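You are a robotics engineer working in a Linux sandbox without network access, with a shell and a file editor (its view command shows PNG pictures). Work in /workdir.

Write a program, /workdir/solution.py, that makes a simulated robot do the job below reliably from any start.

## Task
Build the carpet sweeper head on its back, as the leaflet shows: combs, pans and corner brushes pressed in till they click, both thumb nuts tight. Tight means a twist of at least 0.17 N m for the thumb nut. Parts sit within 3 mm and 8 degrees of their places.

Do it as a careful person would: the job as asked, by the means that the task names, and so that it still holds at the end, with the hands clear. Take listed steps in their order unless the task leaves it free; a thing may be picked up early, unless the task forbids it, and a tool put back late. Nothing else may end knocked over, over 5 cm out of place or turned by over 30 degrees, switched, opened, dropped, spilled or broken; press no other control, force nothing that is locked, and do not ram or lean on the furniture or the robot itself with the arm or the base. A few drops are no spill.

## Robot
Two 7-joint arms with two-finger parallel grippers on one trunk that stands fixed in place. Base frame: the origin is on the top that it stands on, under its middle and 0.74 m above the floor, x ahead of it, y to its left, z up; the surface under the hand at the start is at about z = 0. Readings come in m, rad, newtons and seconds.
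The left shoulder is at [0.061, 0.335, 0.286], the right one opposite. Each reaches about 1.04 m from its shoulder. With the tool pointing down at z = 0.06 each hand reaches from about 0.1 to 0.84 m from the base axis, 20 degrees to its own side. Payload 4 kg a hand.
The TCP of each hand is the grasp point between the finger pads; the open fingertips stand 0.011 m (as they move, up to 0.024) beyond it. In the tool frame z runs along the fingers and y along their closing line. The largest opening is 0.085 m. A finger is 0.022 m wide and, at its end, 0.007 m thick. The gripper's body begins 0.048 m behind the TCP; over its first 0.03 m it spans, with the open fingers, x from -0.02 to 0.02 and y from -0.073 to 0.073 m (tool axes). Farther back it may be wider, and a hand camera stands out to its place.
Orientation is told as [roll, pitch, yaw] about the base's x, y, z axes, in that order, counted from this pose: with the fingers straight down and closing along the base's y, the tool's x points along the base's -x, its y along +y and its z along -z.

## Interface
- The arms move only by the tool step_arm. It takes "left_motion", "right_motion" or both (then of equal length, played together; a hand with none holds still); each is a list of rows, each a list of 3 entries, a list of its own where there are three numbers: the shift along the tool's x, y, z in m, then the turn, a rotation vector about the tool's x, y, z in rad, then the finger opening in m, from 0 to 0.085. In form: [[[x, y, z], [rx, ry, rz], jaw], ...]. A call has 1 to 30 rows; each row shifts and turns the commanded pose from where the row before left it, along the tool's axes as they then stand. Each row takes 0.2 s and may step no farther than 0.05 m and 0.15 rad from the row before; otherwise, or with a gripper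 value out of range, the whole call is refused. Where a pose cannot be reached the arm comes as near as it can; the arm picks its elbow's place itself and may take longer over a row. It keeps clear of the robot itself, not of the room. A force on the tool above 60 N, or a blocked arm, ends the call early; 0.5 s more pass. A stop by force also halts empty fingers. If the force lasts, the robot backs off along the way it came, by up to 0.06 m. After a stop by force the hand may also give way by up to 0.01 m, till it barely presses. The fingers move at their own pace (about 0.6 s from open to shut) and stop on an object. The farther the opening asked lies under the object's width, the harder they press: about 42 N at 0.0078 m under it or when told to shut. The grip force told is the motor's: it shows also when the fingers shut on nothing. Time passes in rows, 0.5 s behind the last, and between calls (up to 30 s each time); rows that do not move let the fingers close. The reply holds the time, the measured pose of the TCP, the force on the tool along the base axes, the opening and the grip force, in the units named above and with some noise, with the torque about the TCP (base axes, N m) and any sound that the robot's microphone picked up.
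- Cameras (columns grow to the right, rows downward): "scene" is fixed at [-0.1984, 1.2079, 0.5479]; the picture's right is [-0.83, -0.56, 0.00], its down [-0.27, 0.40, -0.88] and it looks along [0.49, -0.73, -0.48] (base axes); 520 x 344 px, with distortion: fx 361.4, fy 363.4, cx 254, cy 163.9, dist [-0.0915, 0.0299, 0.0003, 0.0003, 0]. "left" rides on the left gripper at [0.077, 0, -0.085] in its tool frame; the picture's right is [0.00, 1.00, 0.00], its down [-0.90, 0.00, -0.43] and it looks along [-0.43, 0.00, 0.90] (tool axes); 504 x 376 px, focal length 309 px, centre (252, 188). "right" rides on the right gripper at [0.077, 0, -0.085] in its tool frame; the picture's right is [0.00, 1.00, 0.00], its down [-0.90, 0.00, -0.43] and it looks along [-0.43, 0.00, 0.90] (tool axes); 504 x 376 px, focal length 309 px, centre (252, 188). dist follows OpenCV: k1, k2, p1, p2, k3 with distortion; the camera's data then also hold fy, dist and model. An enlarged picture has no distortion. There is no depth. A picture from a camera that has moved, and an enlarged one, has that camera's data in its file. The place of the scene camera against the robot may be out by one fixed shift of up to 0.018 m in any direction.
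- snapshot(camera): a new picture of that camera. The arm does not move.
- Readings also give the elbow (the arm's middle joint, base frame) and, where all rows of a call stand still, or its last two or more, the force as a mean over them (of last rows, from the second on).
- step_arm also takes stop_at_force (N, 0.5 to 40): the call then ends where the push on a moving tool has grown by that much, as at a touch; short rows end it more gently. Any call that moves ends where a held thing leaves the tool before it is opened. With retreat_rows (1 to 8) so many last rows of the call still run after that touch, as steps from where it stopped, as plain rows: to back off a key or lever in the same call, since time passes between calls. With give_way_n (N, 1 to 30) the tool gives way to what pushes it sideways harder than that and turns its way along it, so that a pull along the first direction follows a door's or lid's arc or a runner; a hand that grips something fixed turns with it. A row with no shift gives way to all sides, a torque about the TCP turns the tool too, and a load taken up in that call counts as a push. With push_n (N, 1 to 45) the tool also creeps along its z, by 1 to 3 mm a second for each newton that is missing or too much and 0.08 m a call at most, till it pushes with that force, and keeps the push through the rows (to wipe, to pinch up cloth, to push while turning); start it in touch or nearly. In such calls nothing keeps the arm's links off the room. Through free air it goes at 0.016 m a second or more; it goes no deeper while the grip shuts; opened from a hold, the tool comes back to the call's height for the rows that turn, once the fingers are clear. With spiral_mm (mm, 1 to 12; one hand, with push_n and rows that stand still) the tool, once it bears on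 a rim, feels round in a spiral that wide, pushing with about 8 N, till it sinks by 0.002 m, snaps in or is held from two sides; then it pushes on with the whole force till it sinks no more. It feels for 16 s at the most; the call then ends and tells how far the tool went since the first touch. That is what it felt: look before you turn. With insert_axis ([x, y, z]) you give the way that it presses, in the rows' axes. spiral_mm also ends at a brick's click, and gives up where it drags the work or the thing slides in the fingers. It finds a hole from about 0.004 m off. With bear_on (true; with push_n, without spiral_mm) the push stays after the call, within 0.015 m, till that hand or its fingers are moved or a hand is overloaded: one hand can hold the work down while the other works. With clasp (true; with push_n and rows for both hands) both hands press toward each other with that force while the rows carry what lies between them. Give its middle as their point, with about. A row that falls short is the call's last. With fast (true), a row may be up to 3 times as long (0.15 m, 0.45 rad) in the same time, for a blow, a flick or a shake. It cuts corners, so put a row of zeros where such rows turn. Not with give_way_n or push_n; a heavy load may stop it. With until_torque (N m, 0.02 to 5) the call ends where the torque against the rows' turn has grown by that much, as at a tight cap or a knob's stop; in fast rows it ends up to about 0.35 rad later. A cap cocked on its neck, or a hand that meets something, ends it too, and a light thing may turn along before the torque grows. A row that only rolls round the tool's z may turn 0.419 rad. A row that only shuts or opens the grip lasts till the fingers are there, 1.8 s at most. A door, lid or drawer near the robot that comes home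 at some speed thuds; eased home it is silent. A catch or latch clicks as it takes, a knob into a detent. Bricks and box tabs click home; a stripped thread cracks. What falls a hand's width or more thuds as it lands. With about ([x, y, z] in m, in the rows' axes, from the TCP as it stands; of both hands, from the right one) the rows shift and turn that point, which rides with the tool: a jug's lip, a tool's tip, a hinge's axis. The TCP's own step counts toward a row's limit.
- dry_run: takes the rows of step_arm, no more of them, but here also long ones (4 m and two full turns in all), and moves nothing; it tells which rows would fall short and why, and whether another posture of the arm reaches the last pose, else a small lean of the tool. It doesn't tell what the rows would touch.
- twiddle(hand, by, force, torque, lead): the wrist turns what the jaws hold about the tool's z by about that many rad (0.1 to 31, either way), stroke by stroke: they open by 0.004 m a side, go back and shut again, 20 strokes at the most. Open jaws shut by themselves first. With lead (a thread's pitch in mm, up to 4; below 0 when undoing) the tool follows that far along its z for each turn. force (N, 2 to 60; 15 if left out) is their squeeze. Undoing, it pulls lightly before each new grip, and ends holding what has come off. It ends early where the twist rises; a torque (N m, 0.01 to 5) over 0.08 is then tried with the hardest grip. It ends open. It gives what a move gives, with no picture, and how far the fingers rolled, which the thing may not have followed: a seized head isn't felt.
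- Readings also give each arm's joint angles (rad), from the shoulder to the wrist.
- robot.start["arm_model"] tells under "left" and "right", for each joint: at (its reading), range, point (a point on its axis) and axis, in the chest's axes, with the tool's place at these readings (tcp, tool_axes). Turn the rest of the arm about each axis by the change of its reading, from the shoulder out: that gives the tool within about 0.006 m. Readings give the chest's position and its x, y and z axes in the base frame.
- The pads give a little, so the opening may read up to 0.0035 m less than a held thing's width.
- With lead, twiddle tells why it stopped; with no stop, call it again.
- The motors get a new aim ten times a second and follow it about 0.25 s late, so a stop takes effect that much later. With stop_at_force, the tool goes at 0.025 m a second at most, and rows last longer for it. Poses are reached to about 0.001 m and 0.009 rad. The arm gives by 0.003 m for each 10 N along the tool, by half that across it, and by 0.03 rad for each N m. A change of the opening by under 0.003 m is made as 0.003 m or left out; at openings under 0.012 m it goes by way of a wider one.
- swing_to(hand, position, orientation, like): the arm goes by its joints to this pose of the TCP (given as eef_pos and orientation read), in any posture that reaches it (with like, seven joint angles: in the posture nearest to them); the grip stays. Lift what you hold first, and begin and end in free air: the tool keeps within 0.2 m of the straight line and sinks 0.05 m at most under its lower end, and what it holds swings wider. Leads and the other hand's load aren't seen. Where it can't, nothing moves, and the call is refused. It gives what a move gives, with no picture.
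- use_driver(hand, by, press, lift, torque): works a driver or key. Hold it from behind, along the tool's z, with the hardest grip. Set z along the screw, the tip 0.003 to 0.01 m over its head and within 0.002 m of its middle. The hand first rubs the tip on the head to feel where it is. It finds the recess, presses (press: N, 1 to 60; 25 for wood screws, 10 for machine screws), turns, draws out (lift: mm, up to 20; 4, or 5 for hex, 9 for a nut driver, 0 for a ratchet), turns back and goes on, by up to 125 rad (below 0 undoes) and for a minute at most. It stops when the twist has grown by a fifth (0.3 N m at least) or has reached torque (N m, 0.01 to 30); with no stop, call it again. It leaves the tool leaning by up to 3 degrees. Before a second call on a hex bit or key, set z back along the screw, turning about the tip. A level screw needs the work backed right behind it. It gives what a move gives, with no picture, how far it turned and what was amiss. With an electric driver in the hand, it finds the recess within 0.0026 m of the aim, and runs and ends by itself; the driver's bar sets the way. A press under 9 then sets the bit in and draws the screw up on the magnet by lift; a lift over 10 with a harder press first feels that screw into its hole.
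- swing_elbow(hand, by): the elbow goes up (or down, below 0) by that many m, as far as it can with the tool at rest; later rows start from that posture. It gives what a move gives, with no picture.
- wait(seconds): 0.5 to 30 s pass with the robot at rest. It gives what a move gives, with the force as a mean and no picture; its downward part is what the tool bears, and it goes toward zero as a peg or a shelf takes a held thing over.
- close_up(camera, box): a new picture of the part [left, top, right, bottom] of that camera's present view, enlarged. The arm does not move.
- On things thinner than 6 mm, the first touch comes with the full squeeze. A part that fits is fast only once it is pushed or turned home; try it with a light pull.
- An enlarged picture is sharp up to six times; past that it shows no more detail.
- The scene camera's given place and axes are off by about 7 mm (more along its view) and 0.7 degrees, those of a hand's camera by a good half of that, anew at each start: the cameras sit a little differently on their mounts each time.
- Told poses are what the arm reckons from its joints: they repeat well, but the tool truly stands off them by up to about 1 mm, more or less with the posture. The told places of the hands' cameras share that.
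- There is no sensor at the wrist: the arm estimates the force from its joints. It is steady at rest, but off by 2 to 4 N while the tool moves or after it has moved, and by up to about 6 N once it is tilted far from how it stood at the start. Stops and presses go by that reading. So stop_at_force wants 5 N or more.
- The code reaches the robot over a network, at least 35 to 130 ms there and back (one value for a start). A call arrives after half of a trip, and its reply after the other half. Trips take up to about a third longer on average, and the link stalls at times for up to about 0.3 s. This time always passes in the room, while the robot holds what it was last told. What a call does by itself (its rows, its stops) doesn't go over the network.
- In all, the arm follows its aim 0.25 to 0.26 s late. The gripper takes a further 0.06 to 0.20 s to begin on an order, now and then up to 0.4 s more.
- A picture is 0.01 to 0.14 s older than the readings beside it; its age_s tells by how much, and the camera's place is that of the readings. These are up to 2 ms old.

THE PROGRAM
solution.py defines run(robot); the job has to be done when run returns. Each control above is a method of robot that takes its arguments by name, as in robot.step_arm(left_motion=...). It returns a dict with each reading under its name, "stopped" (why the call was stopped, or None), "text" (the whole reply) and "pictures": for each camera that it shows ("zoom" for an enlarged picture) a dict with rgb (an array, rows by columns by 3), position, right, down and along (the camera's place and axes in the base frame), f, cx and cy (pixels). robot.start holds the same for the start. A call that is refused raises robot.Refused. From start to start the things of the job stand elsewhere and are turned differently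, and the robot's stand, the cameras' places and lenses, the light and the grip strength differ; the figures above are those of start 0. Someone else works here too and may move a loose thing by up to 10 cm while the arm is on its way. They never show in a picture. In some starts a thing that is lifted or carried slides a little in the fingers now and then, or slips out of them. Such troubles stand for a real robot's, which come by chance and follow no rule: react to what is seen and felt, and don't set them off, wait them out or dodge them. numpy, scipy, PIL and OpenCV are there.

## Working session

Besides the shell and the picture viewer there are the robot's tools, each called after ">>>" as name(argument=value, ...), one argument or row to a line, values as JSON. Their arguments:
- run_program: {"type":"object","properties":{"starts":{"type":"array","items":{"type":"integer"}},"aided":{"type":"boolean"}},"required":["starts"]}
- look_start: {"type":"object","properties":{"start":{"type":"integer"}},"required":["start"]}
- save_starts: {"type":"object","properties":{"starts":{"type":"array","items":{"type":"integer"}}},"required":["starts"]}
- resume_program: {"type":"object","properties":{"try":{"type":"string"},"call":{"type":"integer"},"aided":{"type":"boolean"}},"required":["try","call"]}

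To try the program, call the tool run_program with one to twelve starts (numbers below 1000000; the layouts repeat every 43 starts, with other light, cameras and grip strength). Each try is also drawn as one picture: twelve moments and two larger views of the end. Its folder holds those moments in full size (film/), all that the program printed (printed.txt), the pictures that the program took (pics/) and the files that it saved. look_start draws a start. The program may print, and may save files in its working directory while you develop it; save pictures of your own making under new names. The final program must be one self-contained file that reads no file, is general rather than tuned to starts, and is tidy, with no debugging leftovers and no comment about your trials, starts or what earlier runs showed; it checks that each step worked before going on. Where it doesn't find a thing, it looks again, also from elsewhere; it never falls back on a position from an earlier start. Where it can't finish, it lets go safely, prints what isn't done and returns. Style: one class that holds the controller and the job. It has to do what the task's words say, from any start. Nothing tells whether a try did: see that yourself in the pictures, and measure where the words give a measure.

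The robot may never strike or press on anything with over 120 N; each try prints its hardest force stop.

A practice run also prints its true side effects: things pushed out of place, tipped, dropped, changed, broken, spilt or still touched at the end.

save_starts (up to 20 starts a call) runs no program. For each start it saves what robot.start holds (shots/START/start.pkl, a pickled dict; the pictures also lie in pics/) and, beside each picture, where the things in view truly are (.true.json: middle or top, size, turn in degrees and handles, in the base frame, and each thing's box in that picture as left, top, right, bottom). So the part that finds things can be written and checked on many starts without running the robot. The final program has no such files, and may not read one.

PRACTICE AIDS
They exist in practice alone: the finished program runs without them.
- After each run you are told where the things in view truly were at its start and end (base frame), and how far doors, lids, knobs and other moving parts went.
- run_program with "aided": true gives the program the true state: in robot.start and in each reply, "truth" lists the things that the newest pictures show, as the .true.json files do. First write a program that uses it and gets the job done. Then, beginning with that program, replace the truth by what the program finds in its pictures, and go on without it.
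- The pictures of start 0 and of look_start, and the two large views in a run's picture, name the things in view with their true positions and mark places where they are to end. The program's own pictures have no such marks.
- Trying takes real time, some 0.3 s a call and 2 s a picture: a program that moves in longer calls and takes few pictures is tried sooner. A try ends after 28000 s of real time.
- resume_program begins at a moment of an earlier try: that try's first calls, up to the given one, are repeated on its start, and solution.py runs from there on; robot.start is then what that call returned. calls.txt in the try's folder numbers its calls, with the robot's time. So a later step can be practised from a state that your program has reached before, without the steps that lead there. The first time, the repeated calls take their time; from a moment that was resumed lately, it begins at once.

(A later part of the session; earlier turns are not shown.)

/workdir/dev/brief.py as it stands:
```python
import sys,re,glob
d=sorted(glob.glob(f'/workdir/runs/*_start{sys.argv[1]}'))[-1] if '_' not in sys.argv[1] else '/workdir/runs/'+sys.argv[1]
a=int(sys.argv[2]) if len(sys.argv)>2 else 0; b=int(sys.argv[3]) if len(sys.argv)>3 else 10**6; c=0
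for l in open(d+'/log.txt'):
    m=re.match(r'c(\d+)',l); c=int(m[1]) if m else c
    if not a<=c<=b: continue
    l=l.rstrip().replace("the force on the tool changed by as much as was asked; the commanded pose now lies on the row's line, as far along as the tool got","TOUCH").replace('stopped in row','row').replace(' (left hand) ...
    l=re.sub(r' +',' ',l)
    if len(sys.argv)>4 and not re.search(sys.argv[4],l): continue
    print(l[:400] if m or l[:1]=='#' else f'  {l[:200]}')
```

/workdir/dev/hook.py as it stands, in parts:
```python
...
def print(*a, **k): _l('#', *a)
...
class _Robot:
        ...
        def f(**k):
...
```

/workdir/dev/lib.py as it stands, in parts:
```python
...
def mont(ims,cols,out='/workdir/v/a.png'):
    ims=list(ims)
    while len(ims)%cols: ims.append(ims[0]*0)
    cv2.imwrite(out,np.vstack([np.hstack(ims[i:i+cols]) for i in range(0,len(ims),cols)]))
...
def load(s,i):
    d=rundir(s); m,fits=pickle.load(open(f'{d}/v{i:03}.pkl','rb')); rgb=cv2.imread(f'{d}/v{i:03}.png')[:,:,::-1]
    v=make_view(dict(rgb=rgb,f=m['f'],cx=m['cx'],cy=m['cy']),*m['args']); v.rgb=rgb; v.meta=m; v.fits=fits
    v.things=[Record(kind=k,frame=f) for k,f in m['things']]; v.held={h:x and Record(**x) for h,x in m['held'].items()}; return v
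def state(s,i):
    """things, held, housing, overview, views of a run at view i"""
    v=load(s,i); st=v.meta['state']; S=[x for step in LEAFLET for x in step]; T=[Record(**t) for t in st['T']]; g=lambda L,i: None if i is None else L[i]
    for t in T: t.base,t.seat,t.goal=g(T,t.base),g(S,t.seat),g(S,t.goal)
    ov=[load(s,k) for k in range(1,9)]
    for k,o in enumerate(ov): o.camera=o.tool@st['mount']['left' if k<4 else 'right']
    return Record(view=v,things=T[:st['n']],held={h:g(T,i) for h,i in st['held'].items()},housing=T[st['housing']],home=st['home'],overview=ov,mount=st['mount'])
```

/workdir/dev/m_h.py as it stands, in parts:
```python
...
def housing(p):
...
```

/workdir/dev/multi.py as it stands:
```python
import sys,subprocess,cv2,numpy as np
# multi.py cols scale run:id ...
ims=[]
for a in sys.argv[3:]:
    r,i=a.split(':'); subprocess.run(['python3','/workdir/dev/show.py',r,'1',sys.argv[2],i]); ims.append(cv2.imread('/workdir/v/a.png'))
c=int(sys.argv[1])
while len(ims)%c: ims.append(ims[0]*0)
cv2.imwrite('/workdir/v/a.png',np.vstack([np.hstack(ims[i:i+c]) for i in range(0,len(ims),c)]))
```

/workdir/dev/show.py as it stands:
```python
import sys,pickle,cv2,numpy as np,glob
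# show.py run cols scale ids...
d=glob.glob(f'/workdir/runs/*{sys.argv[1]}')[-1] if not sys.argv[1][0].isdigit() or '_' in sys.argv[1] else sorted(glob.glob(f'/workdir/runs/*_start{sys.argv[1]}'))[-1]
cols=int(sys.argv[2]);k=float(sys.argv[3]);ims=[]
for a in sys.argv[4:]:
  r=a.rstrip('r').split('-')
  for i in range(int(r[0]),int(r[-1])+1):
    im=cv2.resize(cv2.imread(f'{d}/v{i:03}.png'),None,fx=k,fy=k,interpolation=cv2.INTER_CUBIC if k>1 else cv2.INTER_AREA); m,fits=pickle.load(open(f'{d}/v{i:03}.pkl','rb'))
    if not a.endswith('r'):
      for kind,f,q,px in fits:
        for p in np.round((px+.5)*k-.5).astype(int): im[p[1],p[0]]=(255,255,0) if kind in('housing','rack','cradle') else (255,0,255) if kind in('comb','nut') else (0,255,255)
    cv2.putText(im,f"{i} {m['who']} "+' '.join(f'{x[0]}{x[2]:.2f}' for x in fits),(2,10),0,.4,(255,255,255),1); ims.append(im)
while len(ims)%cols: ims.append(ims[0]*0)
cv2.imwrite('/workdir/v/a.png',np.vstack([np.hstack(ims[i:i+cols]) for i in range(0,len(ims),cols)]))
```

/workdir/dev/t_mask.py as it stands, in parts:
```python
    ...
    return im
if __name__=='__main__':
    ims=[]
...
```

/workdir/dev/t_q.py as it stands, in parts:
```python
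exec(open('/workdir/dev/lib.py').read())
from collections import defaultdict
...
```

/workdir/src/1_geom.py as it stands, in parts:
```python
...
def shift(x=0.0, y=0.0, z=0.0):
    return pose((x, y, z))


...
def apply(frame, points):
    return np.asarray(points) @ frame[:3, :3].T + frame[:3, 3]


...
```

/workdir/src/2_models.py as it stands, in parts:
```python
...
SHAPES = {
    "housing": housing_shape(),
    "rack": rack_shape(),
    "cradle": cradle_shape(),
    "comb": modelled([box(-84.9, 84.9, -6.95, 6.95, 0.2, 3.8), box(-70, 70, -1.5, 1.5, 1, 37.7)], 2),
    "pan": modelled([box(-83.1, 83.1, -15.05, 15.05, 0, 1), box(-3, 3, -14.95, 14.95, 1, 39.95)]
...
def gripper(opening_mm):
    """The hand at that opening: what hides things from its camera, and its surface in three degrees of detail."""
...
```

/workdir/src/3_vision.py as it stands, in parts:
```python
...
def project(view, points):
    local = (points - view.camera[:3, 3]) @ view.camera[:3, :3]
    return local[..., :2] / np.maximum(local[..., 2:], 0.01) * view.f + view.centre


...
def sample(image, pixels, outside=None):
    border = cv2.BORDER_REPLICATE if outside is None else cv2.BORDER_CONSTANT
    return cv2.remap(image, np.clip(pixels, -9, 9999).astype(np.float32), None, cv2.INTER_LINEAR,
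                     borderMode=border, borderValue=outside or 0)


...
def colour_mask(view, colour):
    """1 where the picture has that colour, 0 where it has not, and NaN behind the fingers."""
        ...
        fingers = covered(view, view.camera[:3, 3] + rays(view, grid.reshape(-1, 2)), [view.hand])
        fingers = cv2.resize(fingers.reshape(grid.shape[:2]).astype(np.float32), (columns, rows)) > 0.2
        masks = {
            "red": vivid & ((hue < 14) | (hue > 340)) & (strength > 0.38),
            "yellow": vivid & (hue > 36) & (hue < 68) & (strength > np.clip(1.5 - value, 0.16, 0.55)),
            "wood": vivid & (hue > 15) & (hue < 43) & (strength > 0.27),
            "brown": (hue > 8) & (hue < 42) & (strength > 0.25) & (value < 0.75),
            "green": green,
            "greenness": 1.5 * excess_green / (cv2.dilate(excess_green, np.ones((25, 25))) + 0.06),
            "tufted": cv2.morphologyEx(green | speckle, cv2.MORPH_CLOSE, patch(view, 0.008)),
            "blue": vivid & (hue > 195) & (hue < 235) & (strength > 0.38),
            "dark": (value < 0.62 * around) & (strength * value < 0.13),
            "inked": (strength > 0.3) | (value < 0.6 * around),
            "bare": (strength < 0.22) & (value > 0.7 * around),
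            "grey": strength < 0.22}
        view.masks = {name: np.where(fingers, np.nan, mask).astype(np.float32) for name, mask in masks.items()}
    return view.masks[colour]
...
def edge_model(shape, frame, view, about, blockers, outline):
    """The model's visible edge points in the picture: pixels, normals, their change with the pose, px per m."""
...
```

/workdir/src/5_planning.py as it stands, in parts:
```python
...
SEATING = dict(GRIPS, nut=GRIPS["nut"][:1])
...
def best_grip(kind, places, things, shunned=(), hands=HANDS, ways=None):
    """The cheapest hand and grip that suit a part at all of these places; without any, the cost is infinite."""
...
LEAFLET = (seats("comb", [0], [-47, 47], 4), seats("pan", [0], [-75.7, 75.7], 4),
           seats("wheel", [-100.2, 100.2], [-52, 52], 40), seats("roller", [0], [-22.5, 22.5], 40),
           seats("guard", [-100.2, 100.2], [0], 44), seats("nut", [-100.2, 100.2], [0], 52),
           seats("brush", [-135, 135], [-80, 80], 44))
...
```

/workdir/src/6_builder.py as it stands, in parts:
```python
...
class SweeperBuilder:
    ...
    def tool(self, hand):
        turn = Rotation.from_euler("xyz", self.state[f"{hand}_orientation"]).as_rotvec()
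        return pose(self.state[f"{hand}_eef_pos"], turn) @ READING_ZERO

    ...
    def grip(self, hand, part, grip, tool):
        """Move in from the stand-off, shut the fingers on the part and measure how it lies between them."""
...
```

```bash
cd /workdir; python3 dev/brief.py 016_start10 332 349 | cut -c1-200; python3 dev/brief.py 016_start3 408 426 | cut -c1-200; python3 dev/multi.py 4 0.8 016_start10:63 016_start10:64 016_start10:65 016_start10:66 016_start3:72 016_start3:73 016_start3:74 016_start3:75
```

```text
c332 view 62 take/grip
   fit roller q0.57 [-0.1 -0. -0.2] [ 0. 0.1 -0. ]
c333 t456 l n4 [204.7 464.2 81. ] F [2.4, -0.2, -0.9] o16.6 g52
c335 t463 l insert/travel n30 [314.2 178.7 126.5] F [3.3, 0.9, -0.3] o16.6 g52
c336 t464 l insert/travel n2 [309.8 165.1 126. ] F [2.6, 1.6, 0.7] o16.6 g52
c337 view 63 insert/take_aim
   fit roller q0.66 [ 0.1 0.1 -0.3] [-0. 0.1 -0.1]
   fit housing mask q0.96 [ 0.1 -0. -0.1] [-0.3 -0. -0.1]
   fit housing q0.93 [-0.1 0.3 -0.2] [0. 0. 0.1]
   fit housing mask q0.96 [ 0.1 -0.4 -0.1] [-0.3 -0. -0.1]
   fit housing q0.93 [-0.1 0.5 -0.2] [0. 0. 0.1]
c339 t466 l insert n4 [308.8 164.7 88.8] F [1.3, 0.4, 0.0] o16.6 g52
c340 view 64 insert/take_aim
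   fit roller q0.59 [ 0.1 -0. -0.5] [0. 0.3 0. ]
   fit housing mask q0.97 [ 0.1 -0. -0.1] [-0.2 -0. -0.1]
   fit housing q0.94 [-0.1 0.3 -0. ] [0. 0. 0.1]
   fit housing mask q0.97 [ 0.1 -0.3 -0.1] [-0.2 -0. -0. ]
   fit housing q0.96 [-0.1 0.6 -0. ] [-0. 0. 0.1]
c341 t468 l _lw/lower/feel n4 [308.9 165.1 73.1] F [2.3, -0.6, -0.1] o16.6 g52
c342 t469 l _lw/lower/touch_down n3 [309. 165.1 73.2] F [2.35, -0.56, -0.05] o16.6 g51
c343 t472 l lower/touch_down/feel n8 [309.1 164.5 63. ] F [2.6, -0.9, 1.2] o16.6 g52 row 8: TOUCH
c344 t473 l lower/touch_down/bear n4 [309.1 164.6 63. ] F [2.11, -0.42, 3.76] o16.6 g52
# lower roller True [ 0.4 -0.4 0.2]
c345 t474 l insert/let_go/set_jaw n2 [309. 164.8 61.5] F [2.49, -0.54, 1.21] o21.5 g0
c346 t476 l insert/let_go/back_off n5 [309.1 151.4 105. ] F [1.8, -0.3, -1.2] o21.1 g0
c347 t477 l insert/confirm/back_off n3 [311.1 134.1 162.5] F [2.3, 0.6, 0.1] o85.1 g0
c348 view 65 insert/confirm
   fit housing mask q0.75 [-0.1 -0.8 -0.1] [-0.2 0.2 -0.1]
   fit housing q0.83 [-0.1 0.3 -0.4] [-0. -0. 0.]
   fit housing mask q0.75 [-0.1 -0.9 -0.1] [-0.2 0.2 -0.1]
   fit housing q0.83 [-0.1 0.4 -0.4] [-0. -0. 0.]
   fit roller q0.44 [-0.8 -1.5 1.5] [-0. -0.3 -0.6]
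# Trouble: the roller is not in its place.
c349 t480 l withdraw/back_off n5 [312.2 121.4 206. ] F [3.0, 0.2, -0.5] o85.1 g0
c408 t576 l insert n3 [296.8 608.1 83.3] F [0.7, -1.6, -3.2] o16.8 g46
c409 view 73 insert/take_aim
   fit roller q0.65 [ 0. -0.3 3.2] [ 0. -1.2 -0.1]
   fit housing mask q0.94 [-0.8 -0. 0. ] [ 0.1 0. -0.3]
   fit housing q0.52 [ 0.5 -1.3 0.5] [-0.1 0. 0.3]
   fit housing mask q0.94 [-0.8 -0.1 0. ] [ 0.1 0. -0.3]
   fit housing q0.52 [ 0.5 -1.2 0.4] [-0.1 0. 0.2]
c410 t578 l _lw/lower/settle n2 [297.2 606.8 87.2] F [1.4, -2.0, -2.8] o16.8 g46
c411 t579 l _lw/lower/settle n2 [297.2 607. 88. ] F [0.8, -1.6, -2.6] o16.8 g46
c412 t581 l _lw/lower/feel n4 [296.4 606.7 71.2] F [0.3, -0.8, 0.7] o16.8 g46
c413 t582 l _lw/lower/settle n2 [297. 607.3 71.9] F [0.6, -0.7, -1.0] o16.8 g46
c414 t583 l _lw/lower/settle n2 [296.8 607.2 71.8] F [0.6, -0.7, -1.0] o16.8 g46
c415 t584 l _lw/lower/settle n2 [297.2 606.1 71.5] F [0.4, -0.8, -0.9] o16.8 g46
c416 t585 l _lw/lower/settle n2 [297.2 606.1 71.4] F [0.3, -0.8, -0.9] o16.8 g46
c417 t586 l _lw/lower/settle n2 [297. 607.4 72.1] F [-0.7, -1.8, -0.8] o16.8 g46
c418 t587 l _lw/lower/settle n2 [296.7 607.1 71.9] F [-0.8, -1.7, -0.7] o16.8 g46
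c419 t588 l _lw/lower/touch_down n3 [296.7 607.1 71.9] F [-0.71, -1.79, -0.77] o16.8 g45
c420 t590 l lower/touch_down/feel n8 [296.8 606.4 64.8] F [0.8, -1.2, 2.0] o16.8 g46 row 7: TOUCH
c421 t592 l lower/touch_down/bear n4 [296.8 606.3 65.1] F [0.96, -0.26, 1.61] o16.8 g46
# lower roller True [-0.1 -0.4 3.4]
c422 t593 l insert/let_go/set_jaw n2 [296.8 606.3 65.1] F [0.85, -0.23, 0.65] o21.5 g0
c423 t594 l insert/let_go/back_off n5 [296.6 612.7 109.4] F [0.9, -2.9, -2.2] o21.5 g0
c424 t596 l insert/confirm/back_off n3 [296.1 620.2 168.9] F [1.7, -0.8, -0.6] o85.3 g0
c425 view 74 insert/confirm
   fit housing mask q0.86 [-0. 2.9 0.4] [ 0.2 0.1 -0.1]
   fit housing q0.88 [0. 0.1 0.3] [-0. -0. 0.1]
   fit housing mask q0.86 [-0. 3. 0.4] [ 0.2 0.1 -0.1]
   fit housing q0.88 [0. 0.1 0.3] [-0. -0. 0.1]
   fit roller q0.38 [-2.3 -1.9 2. ] [ 0. 0.2 -0. ]
# Trouble: the roller is not in its place.
c426 t598 l withdraw/back_off n5 [296. 626.2 213.8] F [1.7, -2.5, -3.0] o85.3 g0
```

View /workdir/v/a.png

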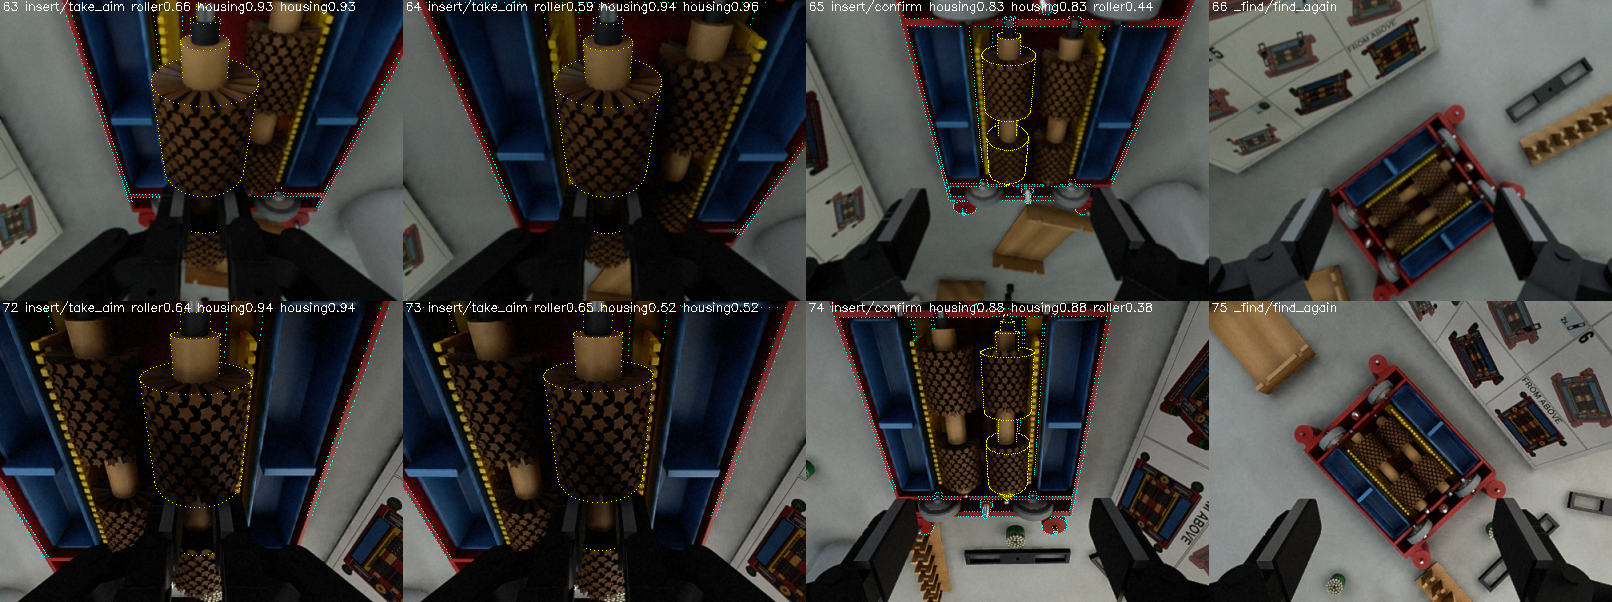

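```bash
cd /workdir; python3 dev/brief.py 016_start3 400 409 | cut -c1-150; python3 dev/multi.py 4 0.8 016_start8:1 016_start8:2 016_start8:21 016_start8:25 016_start13:112 016_start13:113 016_start9:109 016_start9:113
```

```text
c400 view 72 insert/take_aim
   fit roller q0.64 [ 0.1 -0. 0.5] [ 0. -1.1 -0.1]
   fit housing mask q0.92 [-0.2 0. -0.1] [ 0.2 0. -0.3]
   fit housing q0.94 [ 0.4 -0. 0.5] [-0. 0.1 0.3]
   fit housing mask q0.94 [-0.2 0.2 -0.1] [ 0.2 0. -0.3]
   fit housing q0.94 [ 0.4 -0. 0.5] [-0. 0.1 0.3]
c401 t567 l _lw/lower/settle n2 [297. 609.1 84.4] F [1.1, -1.8, -0.3] o16.8 g46
c402 t568 l _lw/lower/settle n2 [297.2 607.9 84.2] F [1.2, -1.2, -0.1] o16.8 g46
c403 t570 l _lw/lower/feel n4 [296.5 608.3 69. ] F [0.9, -2.7, -0.6] o16.8 g46
c404 t571 l _lw/lower/settle n2 [296.6 607.9 67.7] F [-0.1, -1.6, -0.2] o16.8 g46
c405 t572 l _lw/lower/touch_down n3 [296.6 607.9 67.9] F [-0.16, -1.66, -0.18] o16.8 g45
c406 t574 l lower/touch_down/feel n8 [296.6 607.8 65.3] F [0.6, -1.8, -0.2] o16.8 g46 row 5: TOUCH
c407 t575 l lower/touch_down/bear n4 [296.7 607.8 65.3] F [-0.08, -1.18, 2.84] o16.8 g46
# lower roller False [-0.2 -0.3 6.9]
c408 t576 l insert n3 [296.8 608.1 83.3] F [0.7, -1.6, -3.2] o16.8 g46
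c409 view 73 insert/take_aim
   fit roller q0.65 [ 0. -0.3 3.2] [ 0. -1.2 -0.1]
   fit housing mask q0.94 [-0.8 -0. 0. ] [ 0.1 0. -0.3]
   fit housing q0.52 [ 0.5 -1.3 0.5] [-0.1 0. 0.3]
   fit housing mask q0.94 [-0.8 -0.1 0. ] [ 0.1 0. -0.3]
   fit housing q0.52 [ 0.5 -1.2 0.4] [-0.1 0. 0.2]
```

View /workdir/v/a.png

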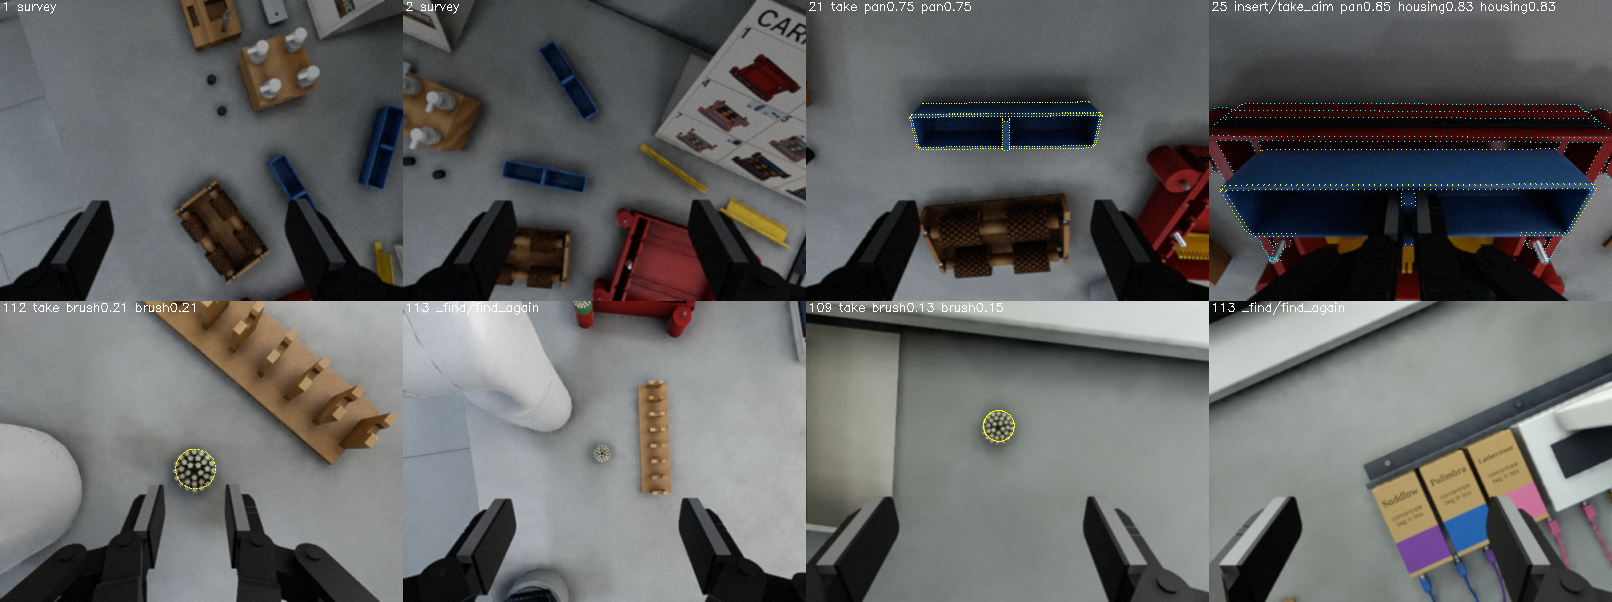

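View /workdir/runs/016_start8/film.png

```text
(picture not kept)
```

```bash
cd /workdir; cat > dev/topdown.py <<'E'
exec(open('/workdir/dev/lib.py').read())
def topdown(run,ids=range(1,9),res=.004):
    X,Y=np.meshgrid(np.arange(1.0,-.1,-res),np.arange(1.15,-1.15,-res),indexing='ij'); P=np.stack([X,Y,0*X],-1)
    out=np.zeros(X.shape+(3,),'f4'); best=np.full(X.shape,9.)
    st=load(run,9).meta['state']
    for i in ids:
        v=load(run,i); v.camera=v.tool@st['mount']['left' if i<5 else 'right']; px=project(v,P)
        ok=np.isfinite(sample(colour_mask(v,'red'),px,outside=np.nan)); d=np.where(ok,norm(P[...,:2]-v.camera[:2,3],axis=-1),9)
        im=sample(v.image,px); m=d<best; out[m]=im[m]; best=np.minimum(best,d)
    out=np.ascontiguousarray(np.clip((out[:,:,::-1]/255)**.7*280,0,255).astype('u1'))
    for x in (.6,.7,.8,.9): cv2.line(out,(0,int((1-x)/res)),(out.shape[1],int((1-x)/res)),(0,255,0) if x==.7 else (0,140,0))
    for t in st['T']:
        if t['kind']=='leaflet':
            c=apply(t['frame'],np.array([(-.097,-.21,0),(.097,-.21,0),(.097,.21,0),(-.097,.21,0)])); cv2.polylines(out,[np.c_[(1.15-c[:,1])/res,(1-c[:,0])/res].astype('i4')],True,(0,0,255))
    cv2.putText(out,run,(2,12),0,.45,(255,255,255)); return out
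if __name__=='__main__': mont([topdown(r) for r in sys.argv[1:]],3)
E
OMP_NUM_THREADS=1 python3 dev/topdown.py 016_start{8,0,1,2,3,6,9,10,11,13,21,38}; cat > /tmp/a.py <<'E'
exec(open('/workdir/dev/lib.py').read())
S=state('016_start8',25); pan=[t for t in S.things if t.kind=='pan'][0]; seat=[s for s in LEAFLET[1] if s is not S.held['left'].goal][0]
p=best_grip('pan',[pan.frame,S.housing.frame@seat.place],[t for t in S.things if t is not pan],ways=SEATING['pan'])
T=p.frames[0]@p.grip.tool@shift(z=-.115); print(p.cost,T,apply(T,gripper(85).body).max(0))
E
python3 /tmp/a.py
```

```text
1.279040791175122 [[ 0.75 -0.55 -0.36  0.6 ]
 [-0.49 -0.84  0.24  0.6 ]
 [-0.43  0.   -0.9   0.16]
 [ 0.    0.    0.    1.  ]] [0.77 0.63 0.47]
```

View /workdir/v/a.png

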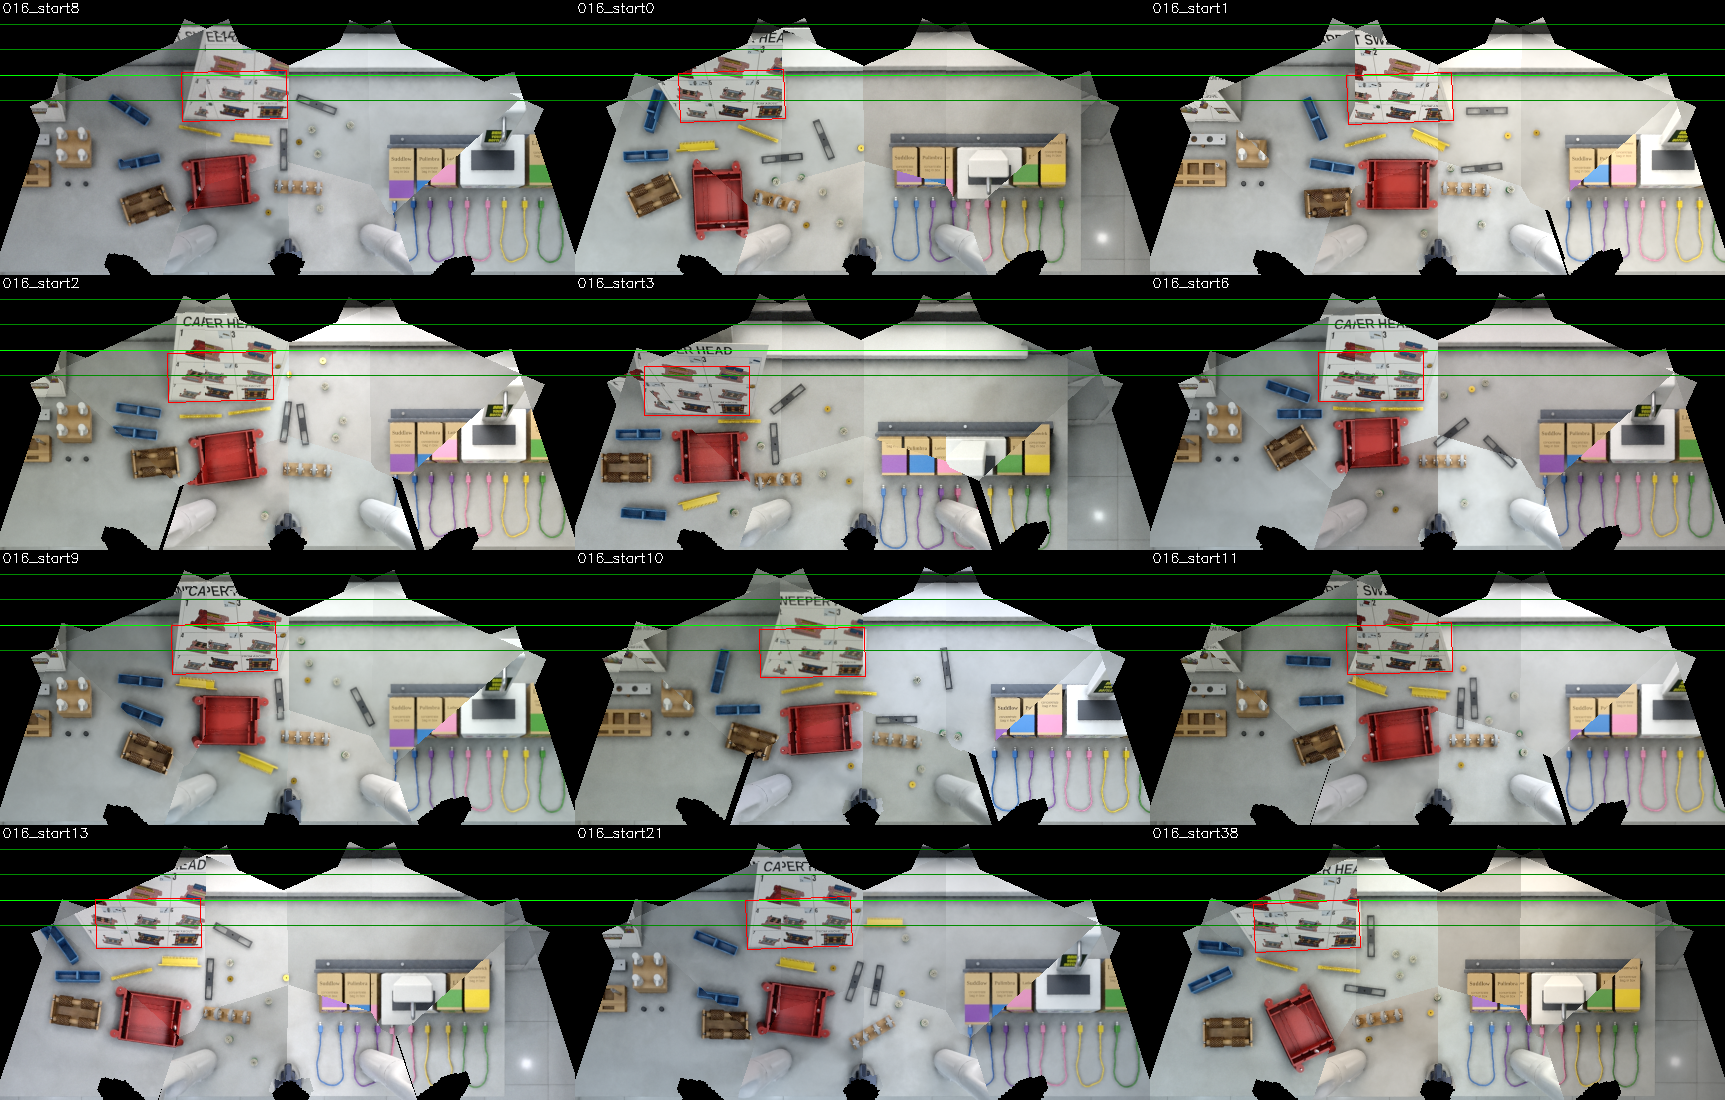

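```bash
cd /workdir; cat > /tmp/a.py <<'E'
exec(open('/workdir/dev/lib.py').read())
ims=[]
for run,i in [('13',112),('9',109),('21',97),('21',102),('21',103),('21',121),('21',122),('21',128),('1',113),('1',114),('1',115),('6',96)]:
    v=load('016_start'+run,i); f=[x for x in v.fits if x[0]=='brush']
    if not f: print(run,i,v.meta['who']); continue
    F=f[-1][1]; e=apply(inv(F),v.camera[:3,3]); h=int(.03*v.f/norm(e)); c=project(v,apply(F,(0,0,.008)))
    def cr(im): return cv2.resize(cv2.getRectSubPix(im.astype('f4'),(2*h,2*h),tuple(map(float,c))),(140,140),interpolation=cv2.INTER_CUBIC)
    a=cr(np.clip((v.rgb[:,:,::-1]/255.)**.7*290,0,255))
    for p in ((edge_model(SHAPES['brush'],F,v,F,[v.hand],True)[0]-c)*70/h+70).astype(int):
        if (p>=0).all() and (p<140).all(): a[p[1],p[0]]=(255,0,255)
    g=[np.dstack([cr(np.nan_to_num(colour_mask(v,m),nan=.3)*200)]*3) for m in('greenness','tufted')]
    im=np.clip(np.hstack([a]+g),0,255).astype('u1'); cv2.putText(im,f"{run}:{i} {v.meta['who'][-8:]} q{f[-1][2]:.2f} ang{np.degrees(np.arccos(e[2]/norm(e))):.0f}",(2,12),0,.45,(0,255,255)); ims.append(im)
mont(ims,3)
E
OMP_NUM_THREADS=1 python3 /tmp/a.py
```

```text
(no output)
```

View /workdir/v/a.png

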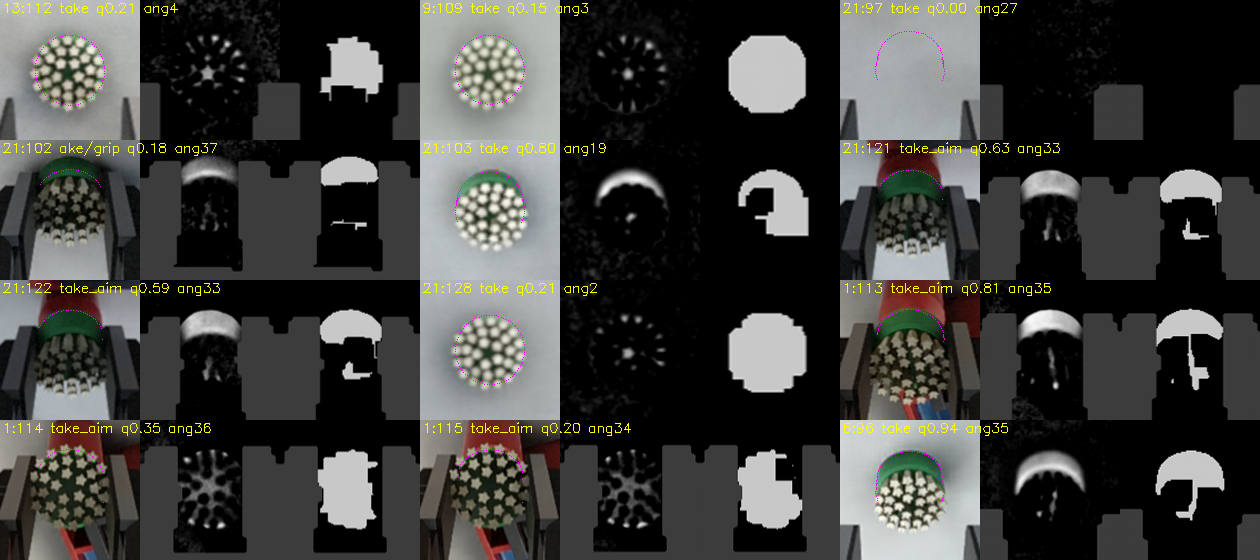

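```bash
cd /workdir; grep -h "^#    lower" runs/016_start*/log.txt | awk '{print $3,$4}' | sort | uniq -c | tr '\n' ';'; echo; for s in 1 11 21 2 0 3 6 9 10 13 38; do echo -n "s$s: "; grep -h "^#    lower" runs/016_start$s/log.txt | grep -B0 False | sed 's/#    lower //; s/False//' | tr -s ' ' | tr '\n' ';' | cut -c1-420; echo; done; python3 dev/brief.py 016_start2 455 470 | grep -v " fit" | cut -c1-330 | head -8;  python3 dev/brief.py 016_start2 505 521 | grep -v " fit" | cut -c1-250 | tail -12;  python3 dev/brief.py 016_start2 690 700 | grep -v " fit" | cut -c1-330 | head -6
```

```text
     10 brush False;     21 brush True;     20 comb False;     24 comb True;      1 guard False;     16 guard True;     16 nut True;      7 pan False;     23 pan True;      1 roller False;     20 roller True;      1 wheel False;     43 wheel True;
s1: comb [-0.2 -0.2 34.9];--;pan [-1.1 2.1 2.4];pan [-1.8 3.2 2.1];pan [-1. 0. 2.2];pan [-1.2 1.7 1.9];pan [-2.9 1.6 1.7];pan [-1.3 1.1 1.3];--;brush [ 1.6 7.3 -11.9];brush [-0.2 -0.1 -1.9];--;brush [-0.2 0.6 11. ];brush [ 0.6 0.4 10.9];

s11: comb [-0.1 0.2 42. ];comb [-0.3 0.8 6.9];--;comb [0.4 0.5 6.7];comb [ 0.3 0.3 41.1];comb [ 0.4 0.5 37.7];comb [-0.4 0. 35.5];comb [ 0.1 0.7 41.3];comb [ 0.4 0.1 40.1];comb [ 0.5 -0.2 36.6];comb [ 0.5 -0.5 30.3];comb [-0. -0.3 33.6];comb [0.9 1.3 8.8];comb [0. 0.8 6.6];comb [ 0.4 -0.2 7. ];

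s21: brush [-0.4 -0.5 7.6];brush [-0.5 0.5 7.1];brush [-0.7 0.1 7.5];brush [-0.2 0. 7. ];brush [-0. 0.4 7.3];brush [0.2 0.2 7. ];

s2: guard [ 0.4 0.4 16.6];

s0: 
s3: comb [ 0.8 3.1 37.2];comb [ 1.3 3.5 35.7];--;roller [-0.2 -0.3 6.9];

s6: 
s9: 
s10: pan [ 0. -0.4 38.9];

s13: comb [-0.6 -0.2 42.1];comb [ 0.2 -0.7 40.7];comb [ 0.2 0.5 40.3];

s38: wheel [-0.3 0.1 4.7];

c455 t790 r insert/tighten n0 [255.3 337.2 76.1] F [-1.31, 0.9, 0.65] o35.2 g0 fingers rolled: 4.957 | strokes: 4 | stopped: the twist at the wrist rose to the torque asked for
c456 t791 r insert/let_go/set_jaw n2 [255.3 337.2 76. ] F [-0.98, 1.0, 0.74] o30.0 g0
c457 t793 r insert/let_go/back_off n5 [254.7 337.4 120.4] F [-0.8, 2.0, 1.1] o30.0 g0
c459 t801 r take/park/travel n30 [ 554.6 -466.7 404.4] F [-2.1, 0.4, -0.5] o85.2 g0
c460 t805 r take/park/travel n18 [ 184.5 -705.5 423.9] F [-0.4, 0.6, 0.8] o85.2 g0
c461 dry take/travel/in_reach left hand would fall short: row 9, 10, 11, 12, 13 (row 9: joint 1, 6 at its end (1 is at the shoulder); short by 0.047 m and 0.209 rad; another posture of the arm reaches the last pose)
c462 dry take/travel/in_reach left hand would fall short: row 5, 6, 7, 8, 9, 10, 11, 12, 13, 14, 15 (row 5: joint 6 at its end (1 is at the shoulder); short by 0.119 m and 0.122 rad; another posture of the arm reaches the last pose)
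c463 dry take/travel/in_reach left hand would fall short: row 9, 10, 11, 12, 13 (row 9: joint 1, 6 at its end (1 is at the shoulder); short by 0.027 m and 0.157 rad; another posture of the arm reaches the last pose)
c511 view 90 insert/take_aim
c512 t877 r _lw/lower/settle n2 [272.1 138.8 90.5] F [-1.3, 0.4, -1.2] o24.8 g43
c513 t878 r _lw/lower/touch_down n3 [272.2 138.8 90.6] F [-1.24, 0.33, -1.15] o24.8 g43
c514 t880 r lower/touch_down/feel n9 [272. 139.3 84.8] F [-1.4, 0.8, 1.4] o24.8 g43 row 6: TOUCH
c515 t881 r lower/touch_down/bear n4 [272.3 139.3 84.8] F [-1.16, 0.93, 1.0] o24.8 g42
c516 t886 r _lw/lower/start_thread n20 [274. 139.9 84.7] F [-0.86, 1.9, 3.19] o24.8 g43
# lower nut True [1.9 0.9 6.6]
c517 t907 r insert/tighten n0 [272.7 139.3 83.5] F [-2.08, 0.14, 2.56] o0.0 g34 fingers rolled: 2.793 | strokes: 2 | stopped: the grip shut on nothing
c518 t908 r tighten/let_go/set_jaw n2 [272.7 139.3 83.4] F [-1.51, 0.11, 0.28] o30.0 g0
c519 t910 r tighten/let_go/back_off n5 [272.7 139.7 129.1] F [-0.2, -0.7, -0.2] o30.0 g0
# Trouble: the nut did not come tight.
c520 t911 r withdraw/back_off n5 [273.1 140.4 173.9] F [-0.5, -0.6, -0.1] o30.0 g0
c690 view 118 take
c691 t1338 r take/grip/settle n2 [ 57.2 110.2 65.2] F [-2.0, 0.6, 0.3] o33.6 g0
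c692 t1339 r take/grip/settle n2 [ 57.2 110.2 65.3] F [-2.0, 0.6, 0.3] o33.6 g0
c693 t1341 r take/grip/feel n9 [45.6 94.6 29.2] F [-1.9, 0.2, -0.5] o33.6 g0
c694 t1342 r take/grip/settle n2 [45.9 96.1 29.3] F [-1.0, -0.2, -0.6] o33.6 g0
c695 t1343 r take/grip/settle n2 [46. 96. 28.9] F [-0.9, -0.2, -0.1] o33.6 g0
```

```bash
cd /workdir; python3 dev/brief.py 016_start38 395 494 | grep -v " fit" | grep -v settle | awk '/dry/{n++; if(n%14!=1) next} {print}' | cut -c1-300 | head -40
```

```text
c396 t513 l _lw/lower/touch_down n3 [102.6 508.6 94.3] F [0.24, 0.65, 0.22] o28.8 g41
c397 t516 l lower/touch_down/feel n15 [103.2 508.4 72.3] F [-0.1, 0.4, 1.6] o28.8 g41 row 14: TOUCH
c398 t518 l lower/touch_down/bear n4 [103.3 508.6 72.3] F [-0.26, -0.25, 3.16] o28.8 g41
# lower guard True [ 0.2 -0.1 0.5]
c399 t519 l insert/let_go/set_jaw n2 [103.1 508.8 71.1] F [-0.36, 0.48, 1.8] o34.7 g0
c400 t520 l insert/let_go/back_off n5 [ 97. 520.2 114.6] F [-0.4, 0.3, -0.5] o34.7 g0
c401 t521 l insert/confirm/back_off n3 [ 90.3 535.9 172.2] F [-0.8, -0.3, 1.5] o85.1 g0
c402 view 71 insert/confirm
c404 t528 l take/travel n19 [489.9 268.8 141.9] F [2.0, 1.8, 0.7] o85.1 g0
c405 view 72 take
c407 t530 l take/stand_off n5 [500.1 267.4 66.1] F [0.66, 0.89, 1.37] o35.6 g0
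c408 view 73 take
c409 t532 l take/grip/feel n9 [505.3 267.8 26.7] F [-0.2, -0.2, 1.1] o35.6 g0
c416 t539 l take/grip/set_jaw n2 [505.5 267.1 26.9] F [1.52, 0.05, 0.83] o28.8 g41
c417 view 74 take/grip
c418 t541 l n4 [505.2 267.6 57. ] F [0.0, -0.3, 0.5] o28.8 g41
# Trouble: the left hand has no clear way.
c419 t542 l withdraw n5 [505.2 267.3 108.3] F [0.1, 1.3, -0.4] o28.8 g41
# Trouble: the left hand has no clear way.
c420 t544 l withdraw n1 [505.3 267.4 107.9] F [0.06, 1.28, -0.21] o28.8 g41
# Trouble: the left hand has no clear way.
c421 t544 l withdraw n1 [505.3 267.4 107.9] F [0.0, 1.2, -0.2] o28.8 g41
# Trouble: the left hand has no clear way.
c422 t546 l withdraw n1 [505.3 267.4 107.9] F [0.1, 1.2, -0.1] o28.8 g40
c423 t548 l unfold n6 [476.7 267.8 380.8] F [0.1, 0.2, 0.2] o28.8 g41
c424 t548 r unfold n1 [ 154.8 -706.3 421.7] F [0.9, -1.0, -1.1] o85.1 g0
c425 t550 r unfold/swing n0 [ 185.1 -707.2 420.6] F [1.1, -0.8, -0.5] o85.1 g0
c426 t553 l unfold/swing n0 [184.5 707. 420.2] F [2.1, -1.7, 1.7] o28.8 g41
c428 t558 l insert/travel n19 [307.4 548.8 108. ] F [-0.9, 0.8, -0.1] o28.8 g40
c429 view 75 insert/take_aim
c431 t560 l insert n3 [306. 547.1 92.8] F [-0.3, -2.0, 1.3] o28.8 g41
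c432 view 76 insert/take_aim
c436 t564 l _lw/lower/touch_down n3 [306.1 546.6 92.5] F [-0.59, 0.3, 1.28] o28.8 g41
c437 t568 l lower/touch_down/feel n14 [306.5 547.4 70.9] F [-2.1, 1.6, 2.8] o28.8 g41 row 14: TOUCH
c438 t569 l lower/touch_down/bear n4 [305.8 547.1 71.3] F [-1.43, -1.41, 3.52] o28.8 g41
# lower guard True [-0.4 0.3 1.1]
c439 t570 l insert/let_go/set_jaw n2 [306. 547.2 70.4] F [-2.04, 0.67, 2.76] o34.7 g0
c440 t572 l insert/let_go/back_off n5 [309.2 539.6 114.8] F [-0.6, 0.7, 0.4] o34.7 g0
c441 t573 l insert/confirm/back_off n3 [314.2 530.2 173.5] F [-2.0, -1.0, 0.4] o85.1 g0
c442 view 77 insert/confirm
```

```bash
cd /workdir; python3 dev/brief.py 016_start13 1 200 "lower/feel|lower comb|view.*aim|fit (comb|housing) q" | awk '/aim/{p=1} p' | cut -c1-140 | sed -n '1,60p' | uniq | grep -A40 -m1 "view 1[6-9]\|view 2" | head -36; python3 dev/brief.py 016_start11 100 330 "lower/feel|lower comb|touch_down/feel|view.*aim"| cut -c1-140 | head -50
```

```text
c72 view 16 insert/take_aim
   fit comb q0.98 [ 0.1 0. -0.3] [0. 1.1 0. ]
   fit housing q1.00 [ 0.3 -0.1 1. ] [ 0. -0. 0.1]
   fit housing q1.00 [ 0.3 -0.1 1. ] [ 0. -0.1 0.1]
c75 t122 l _lw/lower/feel n8 [185. 561.4 51.1] F [-0.4, -0.8, -0.3] o3.2 g52
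# lower comb True [ 0.1 -0.1 1.3]
   fit comb q0.90 [ 0.4 0.2 -0.1] [0. 0. 0.2]
   fit comb q0.88 [ 0.3 0.1 -0.1] [0. 0. 0.1]
   fit comb q0.88 [ 0.3 0. -0.1] [0. 0. 0.3]
   fit comb q0.86 [-0.1 -0.5 -0.2] [-0.1 0.1 0. ]
   fit comb q0.89 [ 0.6 -1.1 0.4] [ 0.1 -0.4 -0.1]
   fit comb q1.00 [-0.2 0. -0.1] [0. 0.1 0. ]
c121 view 22 insert/take_aim
   fit comb q0.48 [ 0.1 -0. -2.4] [-0. 0.1 -0. ]
   fit comb q0.98 [ 0.6 -0. -2.9] [-0. -0.1 -0. ]
   fit housing q0.97 [ 0.1 -0.3 0.2] [ 0. 0. -0.]
c124 view 23 insert/take_aim
   fit comb q0.98 [ 0. 0. -0.3] [-0. -0.1 -0. ]
   fit housing q0.79 [-0.1 -0. 0.5] [0.1 0. 0.1]
c127 t212 l _lw/lower/feel n8 [278.1 549.4 49.8] F [-0.3, -1.8, 1.7] o3.2 g52
# lower comb True [0. 0.5 1.7]
c151 view 27 insert/take_aim
   fit housing q0.90 [ 0. -0.1 0.2] [0. 0.1 0. ]
   fit housing q0.89 [ 0. -0.1 0.2] [ 0. 0.1 -0. ]
c154 view 28 insert/take_aim
   fit housing q0.84 [0. 0.3 0.2] [0. 0.1 0.1]
   fit housing q0.84 [-0. 0.3 0.2] [0. 0.1 0.1]
c156 t249 l _lw/lower/feel n8 [307.2 545.1 57. ] F [0.0, -2.0, -0.6] o6.1 g55
c180 view 32 insert/take_aim
   fit housing q0.86 [-0. -0. 0.] [ 0.1 -0. -0. ]
   fit housing q0.86 [-0.1 0.1 0. ] [ 0. -0. 0.]
c183 view 33 insert/take_aim
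   fit housing q0.88 [ 0. -0.3 0.2] [0. 0. 0.]
c184 t284 l _lw/lower/feel n8 [159.6 565.8 56.8] F [0.9, -0.5, -0.4] o6.1 g56
c115 view 22 insert/take_aim
c118 view 23 insert/take_aim
c125 t185 r _lw/lower/feel n8 [314.7 153.4 79.2] F [-0.9, 1.3, 0.0] o3.1 g51 row 3: TOUCH
# lower comb False [-0.1 0.2 42. ]
c127 view 24 insert/take_aim
c129 t190 r _lw/lower/feel n8 [315. 152.8 46.6] F [1.7, 1.4, 1.0] o3.1 g51
c137 t199 r lower/touch_down/feel n8 [314.6 154.2 44. ] F [0.0, 1.7, 2.5] o3.1 g51 row 5: TOUCH
# lower comb False [-0.3 0.8 6.9]
c140 view 25 insert/take_aim
c143 t206 r _lw/lower/feel n8 [314.1 155.8 48.1] F [0.4, 1.0, 2.2] o3.1 g51
c148 t212 r lower/touch_down/feel n8 [314.7 155.4 43.7] F [-0.4, 0.6, 2.7] o3.1 g50 row 6: TOUCH
# lower comb True [-0.7 -0.7 3.9]
c191 view 31 insert/take_aim
c194 view 32 insert/take_aim
c196 t290 r _lw/lower/feel n8 [221.2 140.7 48.1] F [-1.8, 1.0, 2.1] o3.1 g51
c198 t293 r lower/touch_down/feel n7 [221.5 141.4 46. ] F [0.2, 0.4, 1.6] o3.1 g51 row 5: TOUCH
# lower comb False [0.4 0.5 6.7]
c202 view 33 insert/take_aim
c205 t301 r _lw/lower/feel n8 [222.4 138.3 82.4] F [0.8, 3.1, 0.4] o3.1 g51 row 3: TOUCH
# lower comb False [ 0.3 0.3 41.1]
c207 view 34 insert/take_aim
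c211 t307 r _lw/lower/feel n7 [222.5 139.1 80.5] F [0.9, 1.7, 0.2] o3.1 g51 row 4: TOUCH
# lower comb False [ 0.4 0.5 37.7]
c213 view 35 insert/take_aim
c217 t313 r _lw/lower/feel n8 [221.8 135.2 78.3] F [-0.8, 1.1, 0.5] o3.1 g51 row 4: TOUCH
# lower comb False [-0.4 0. 35.5]
c219 view 36 insert/take_aim
c226 t322 r _lw/lower/feel n8 [223.9 137.2 81.4] F [-0.4, 2.1, 1.0] o3.1 g51 row 3: TOUCH
# lower comb False [ 0.1 0.7 41.3]
c228 view 37 insert/take_aim
c230 t326 r _lw/lower/feel n8 [221.6 134.5 79.9] F [1.5, 2.3, 1.1] o3.1 g51 row 4: TOUCH
# lower comb False [ 0.4 0.1 40.1]
c236 t336 r set_down/touch_down/feel n8 [ 98.8 121.9 41.1] F [0.3, 0.2, 0.6] o3.1 g52 row 7: TOUCH
c252 view 41 insert/take_aim
c255 view 42 insert/take_aim
c258 t360 r _lw/lower/feel n8 [225. 123.5 78.4] F [-0.2, 0.9, 2.2] o3.1 g51 row 4: TOUCH
# lower comb False [ 0.5 -0.2 36.6]
c260 view 43 insert/take_aim
c261 t363 r _lw/lower/feel n8 [224.6 123.6 72. ] F [-1.1, 2.6, 0.4] o3.1 g51 row 6: TOUCH
# lower comb False [ 0.5 -0.5 30.3]
c263 view 44 insert/take_aim
c268 t370 r _lw/lower/feel n8 [224.1 125.5 72.5] F [0.9, 2.5, 1.0] o3.1 g51 row 5: TOUCH
# lower comb False [-0. -0.3 33.6]
c270 view 45 insert/take_aim
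c275 t378 r _lw/lower/feel n8 [224.2 118.2 48.4] F [2.1, 0.8, 2.8] o3.1 g51
c283 t386 r lower/touch_down/feel n8 [224.9 119.1 47.4] F [0.6, 1.0, 2.3] o3.1 g50 row 4: TOUCH
# lower comb False [0.9 1.3 8.8]
c287 view 46 insert/take_aim
c290 t396 r _lw/lower/feel n8 [227.6 119.5 48.8] F [-0.7, 0.8, 2.1] o3.1 g50
c293 t401 r lower/touch_down/feel n8 [227.5 120.5 46.1] F [-0.4, 1.1, 4.4] o3.1 g51 row 6: TOUCH
```

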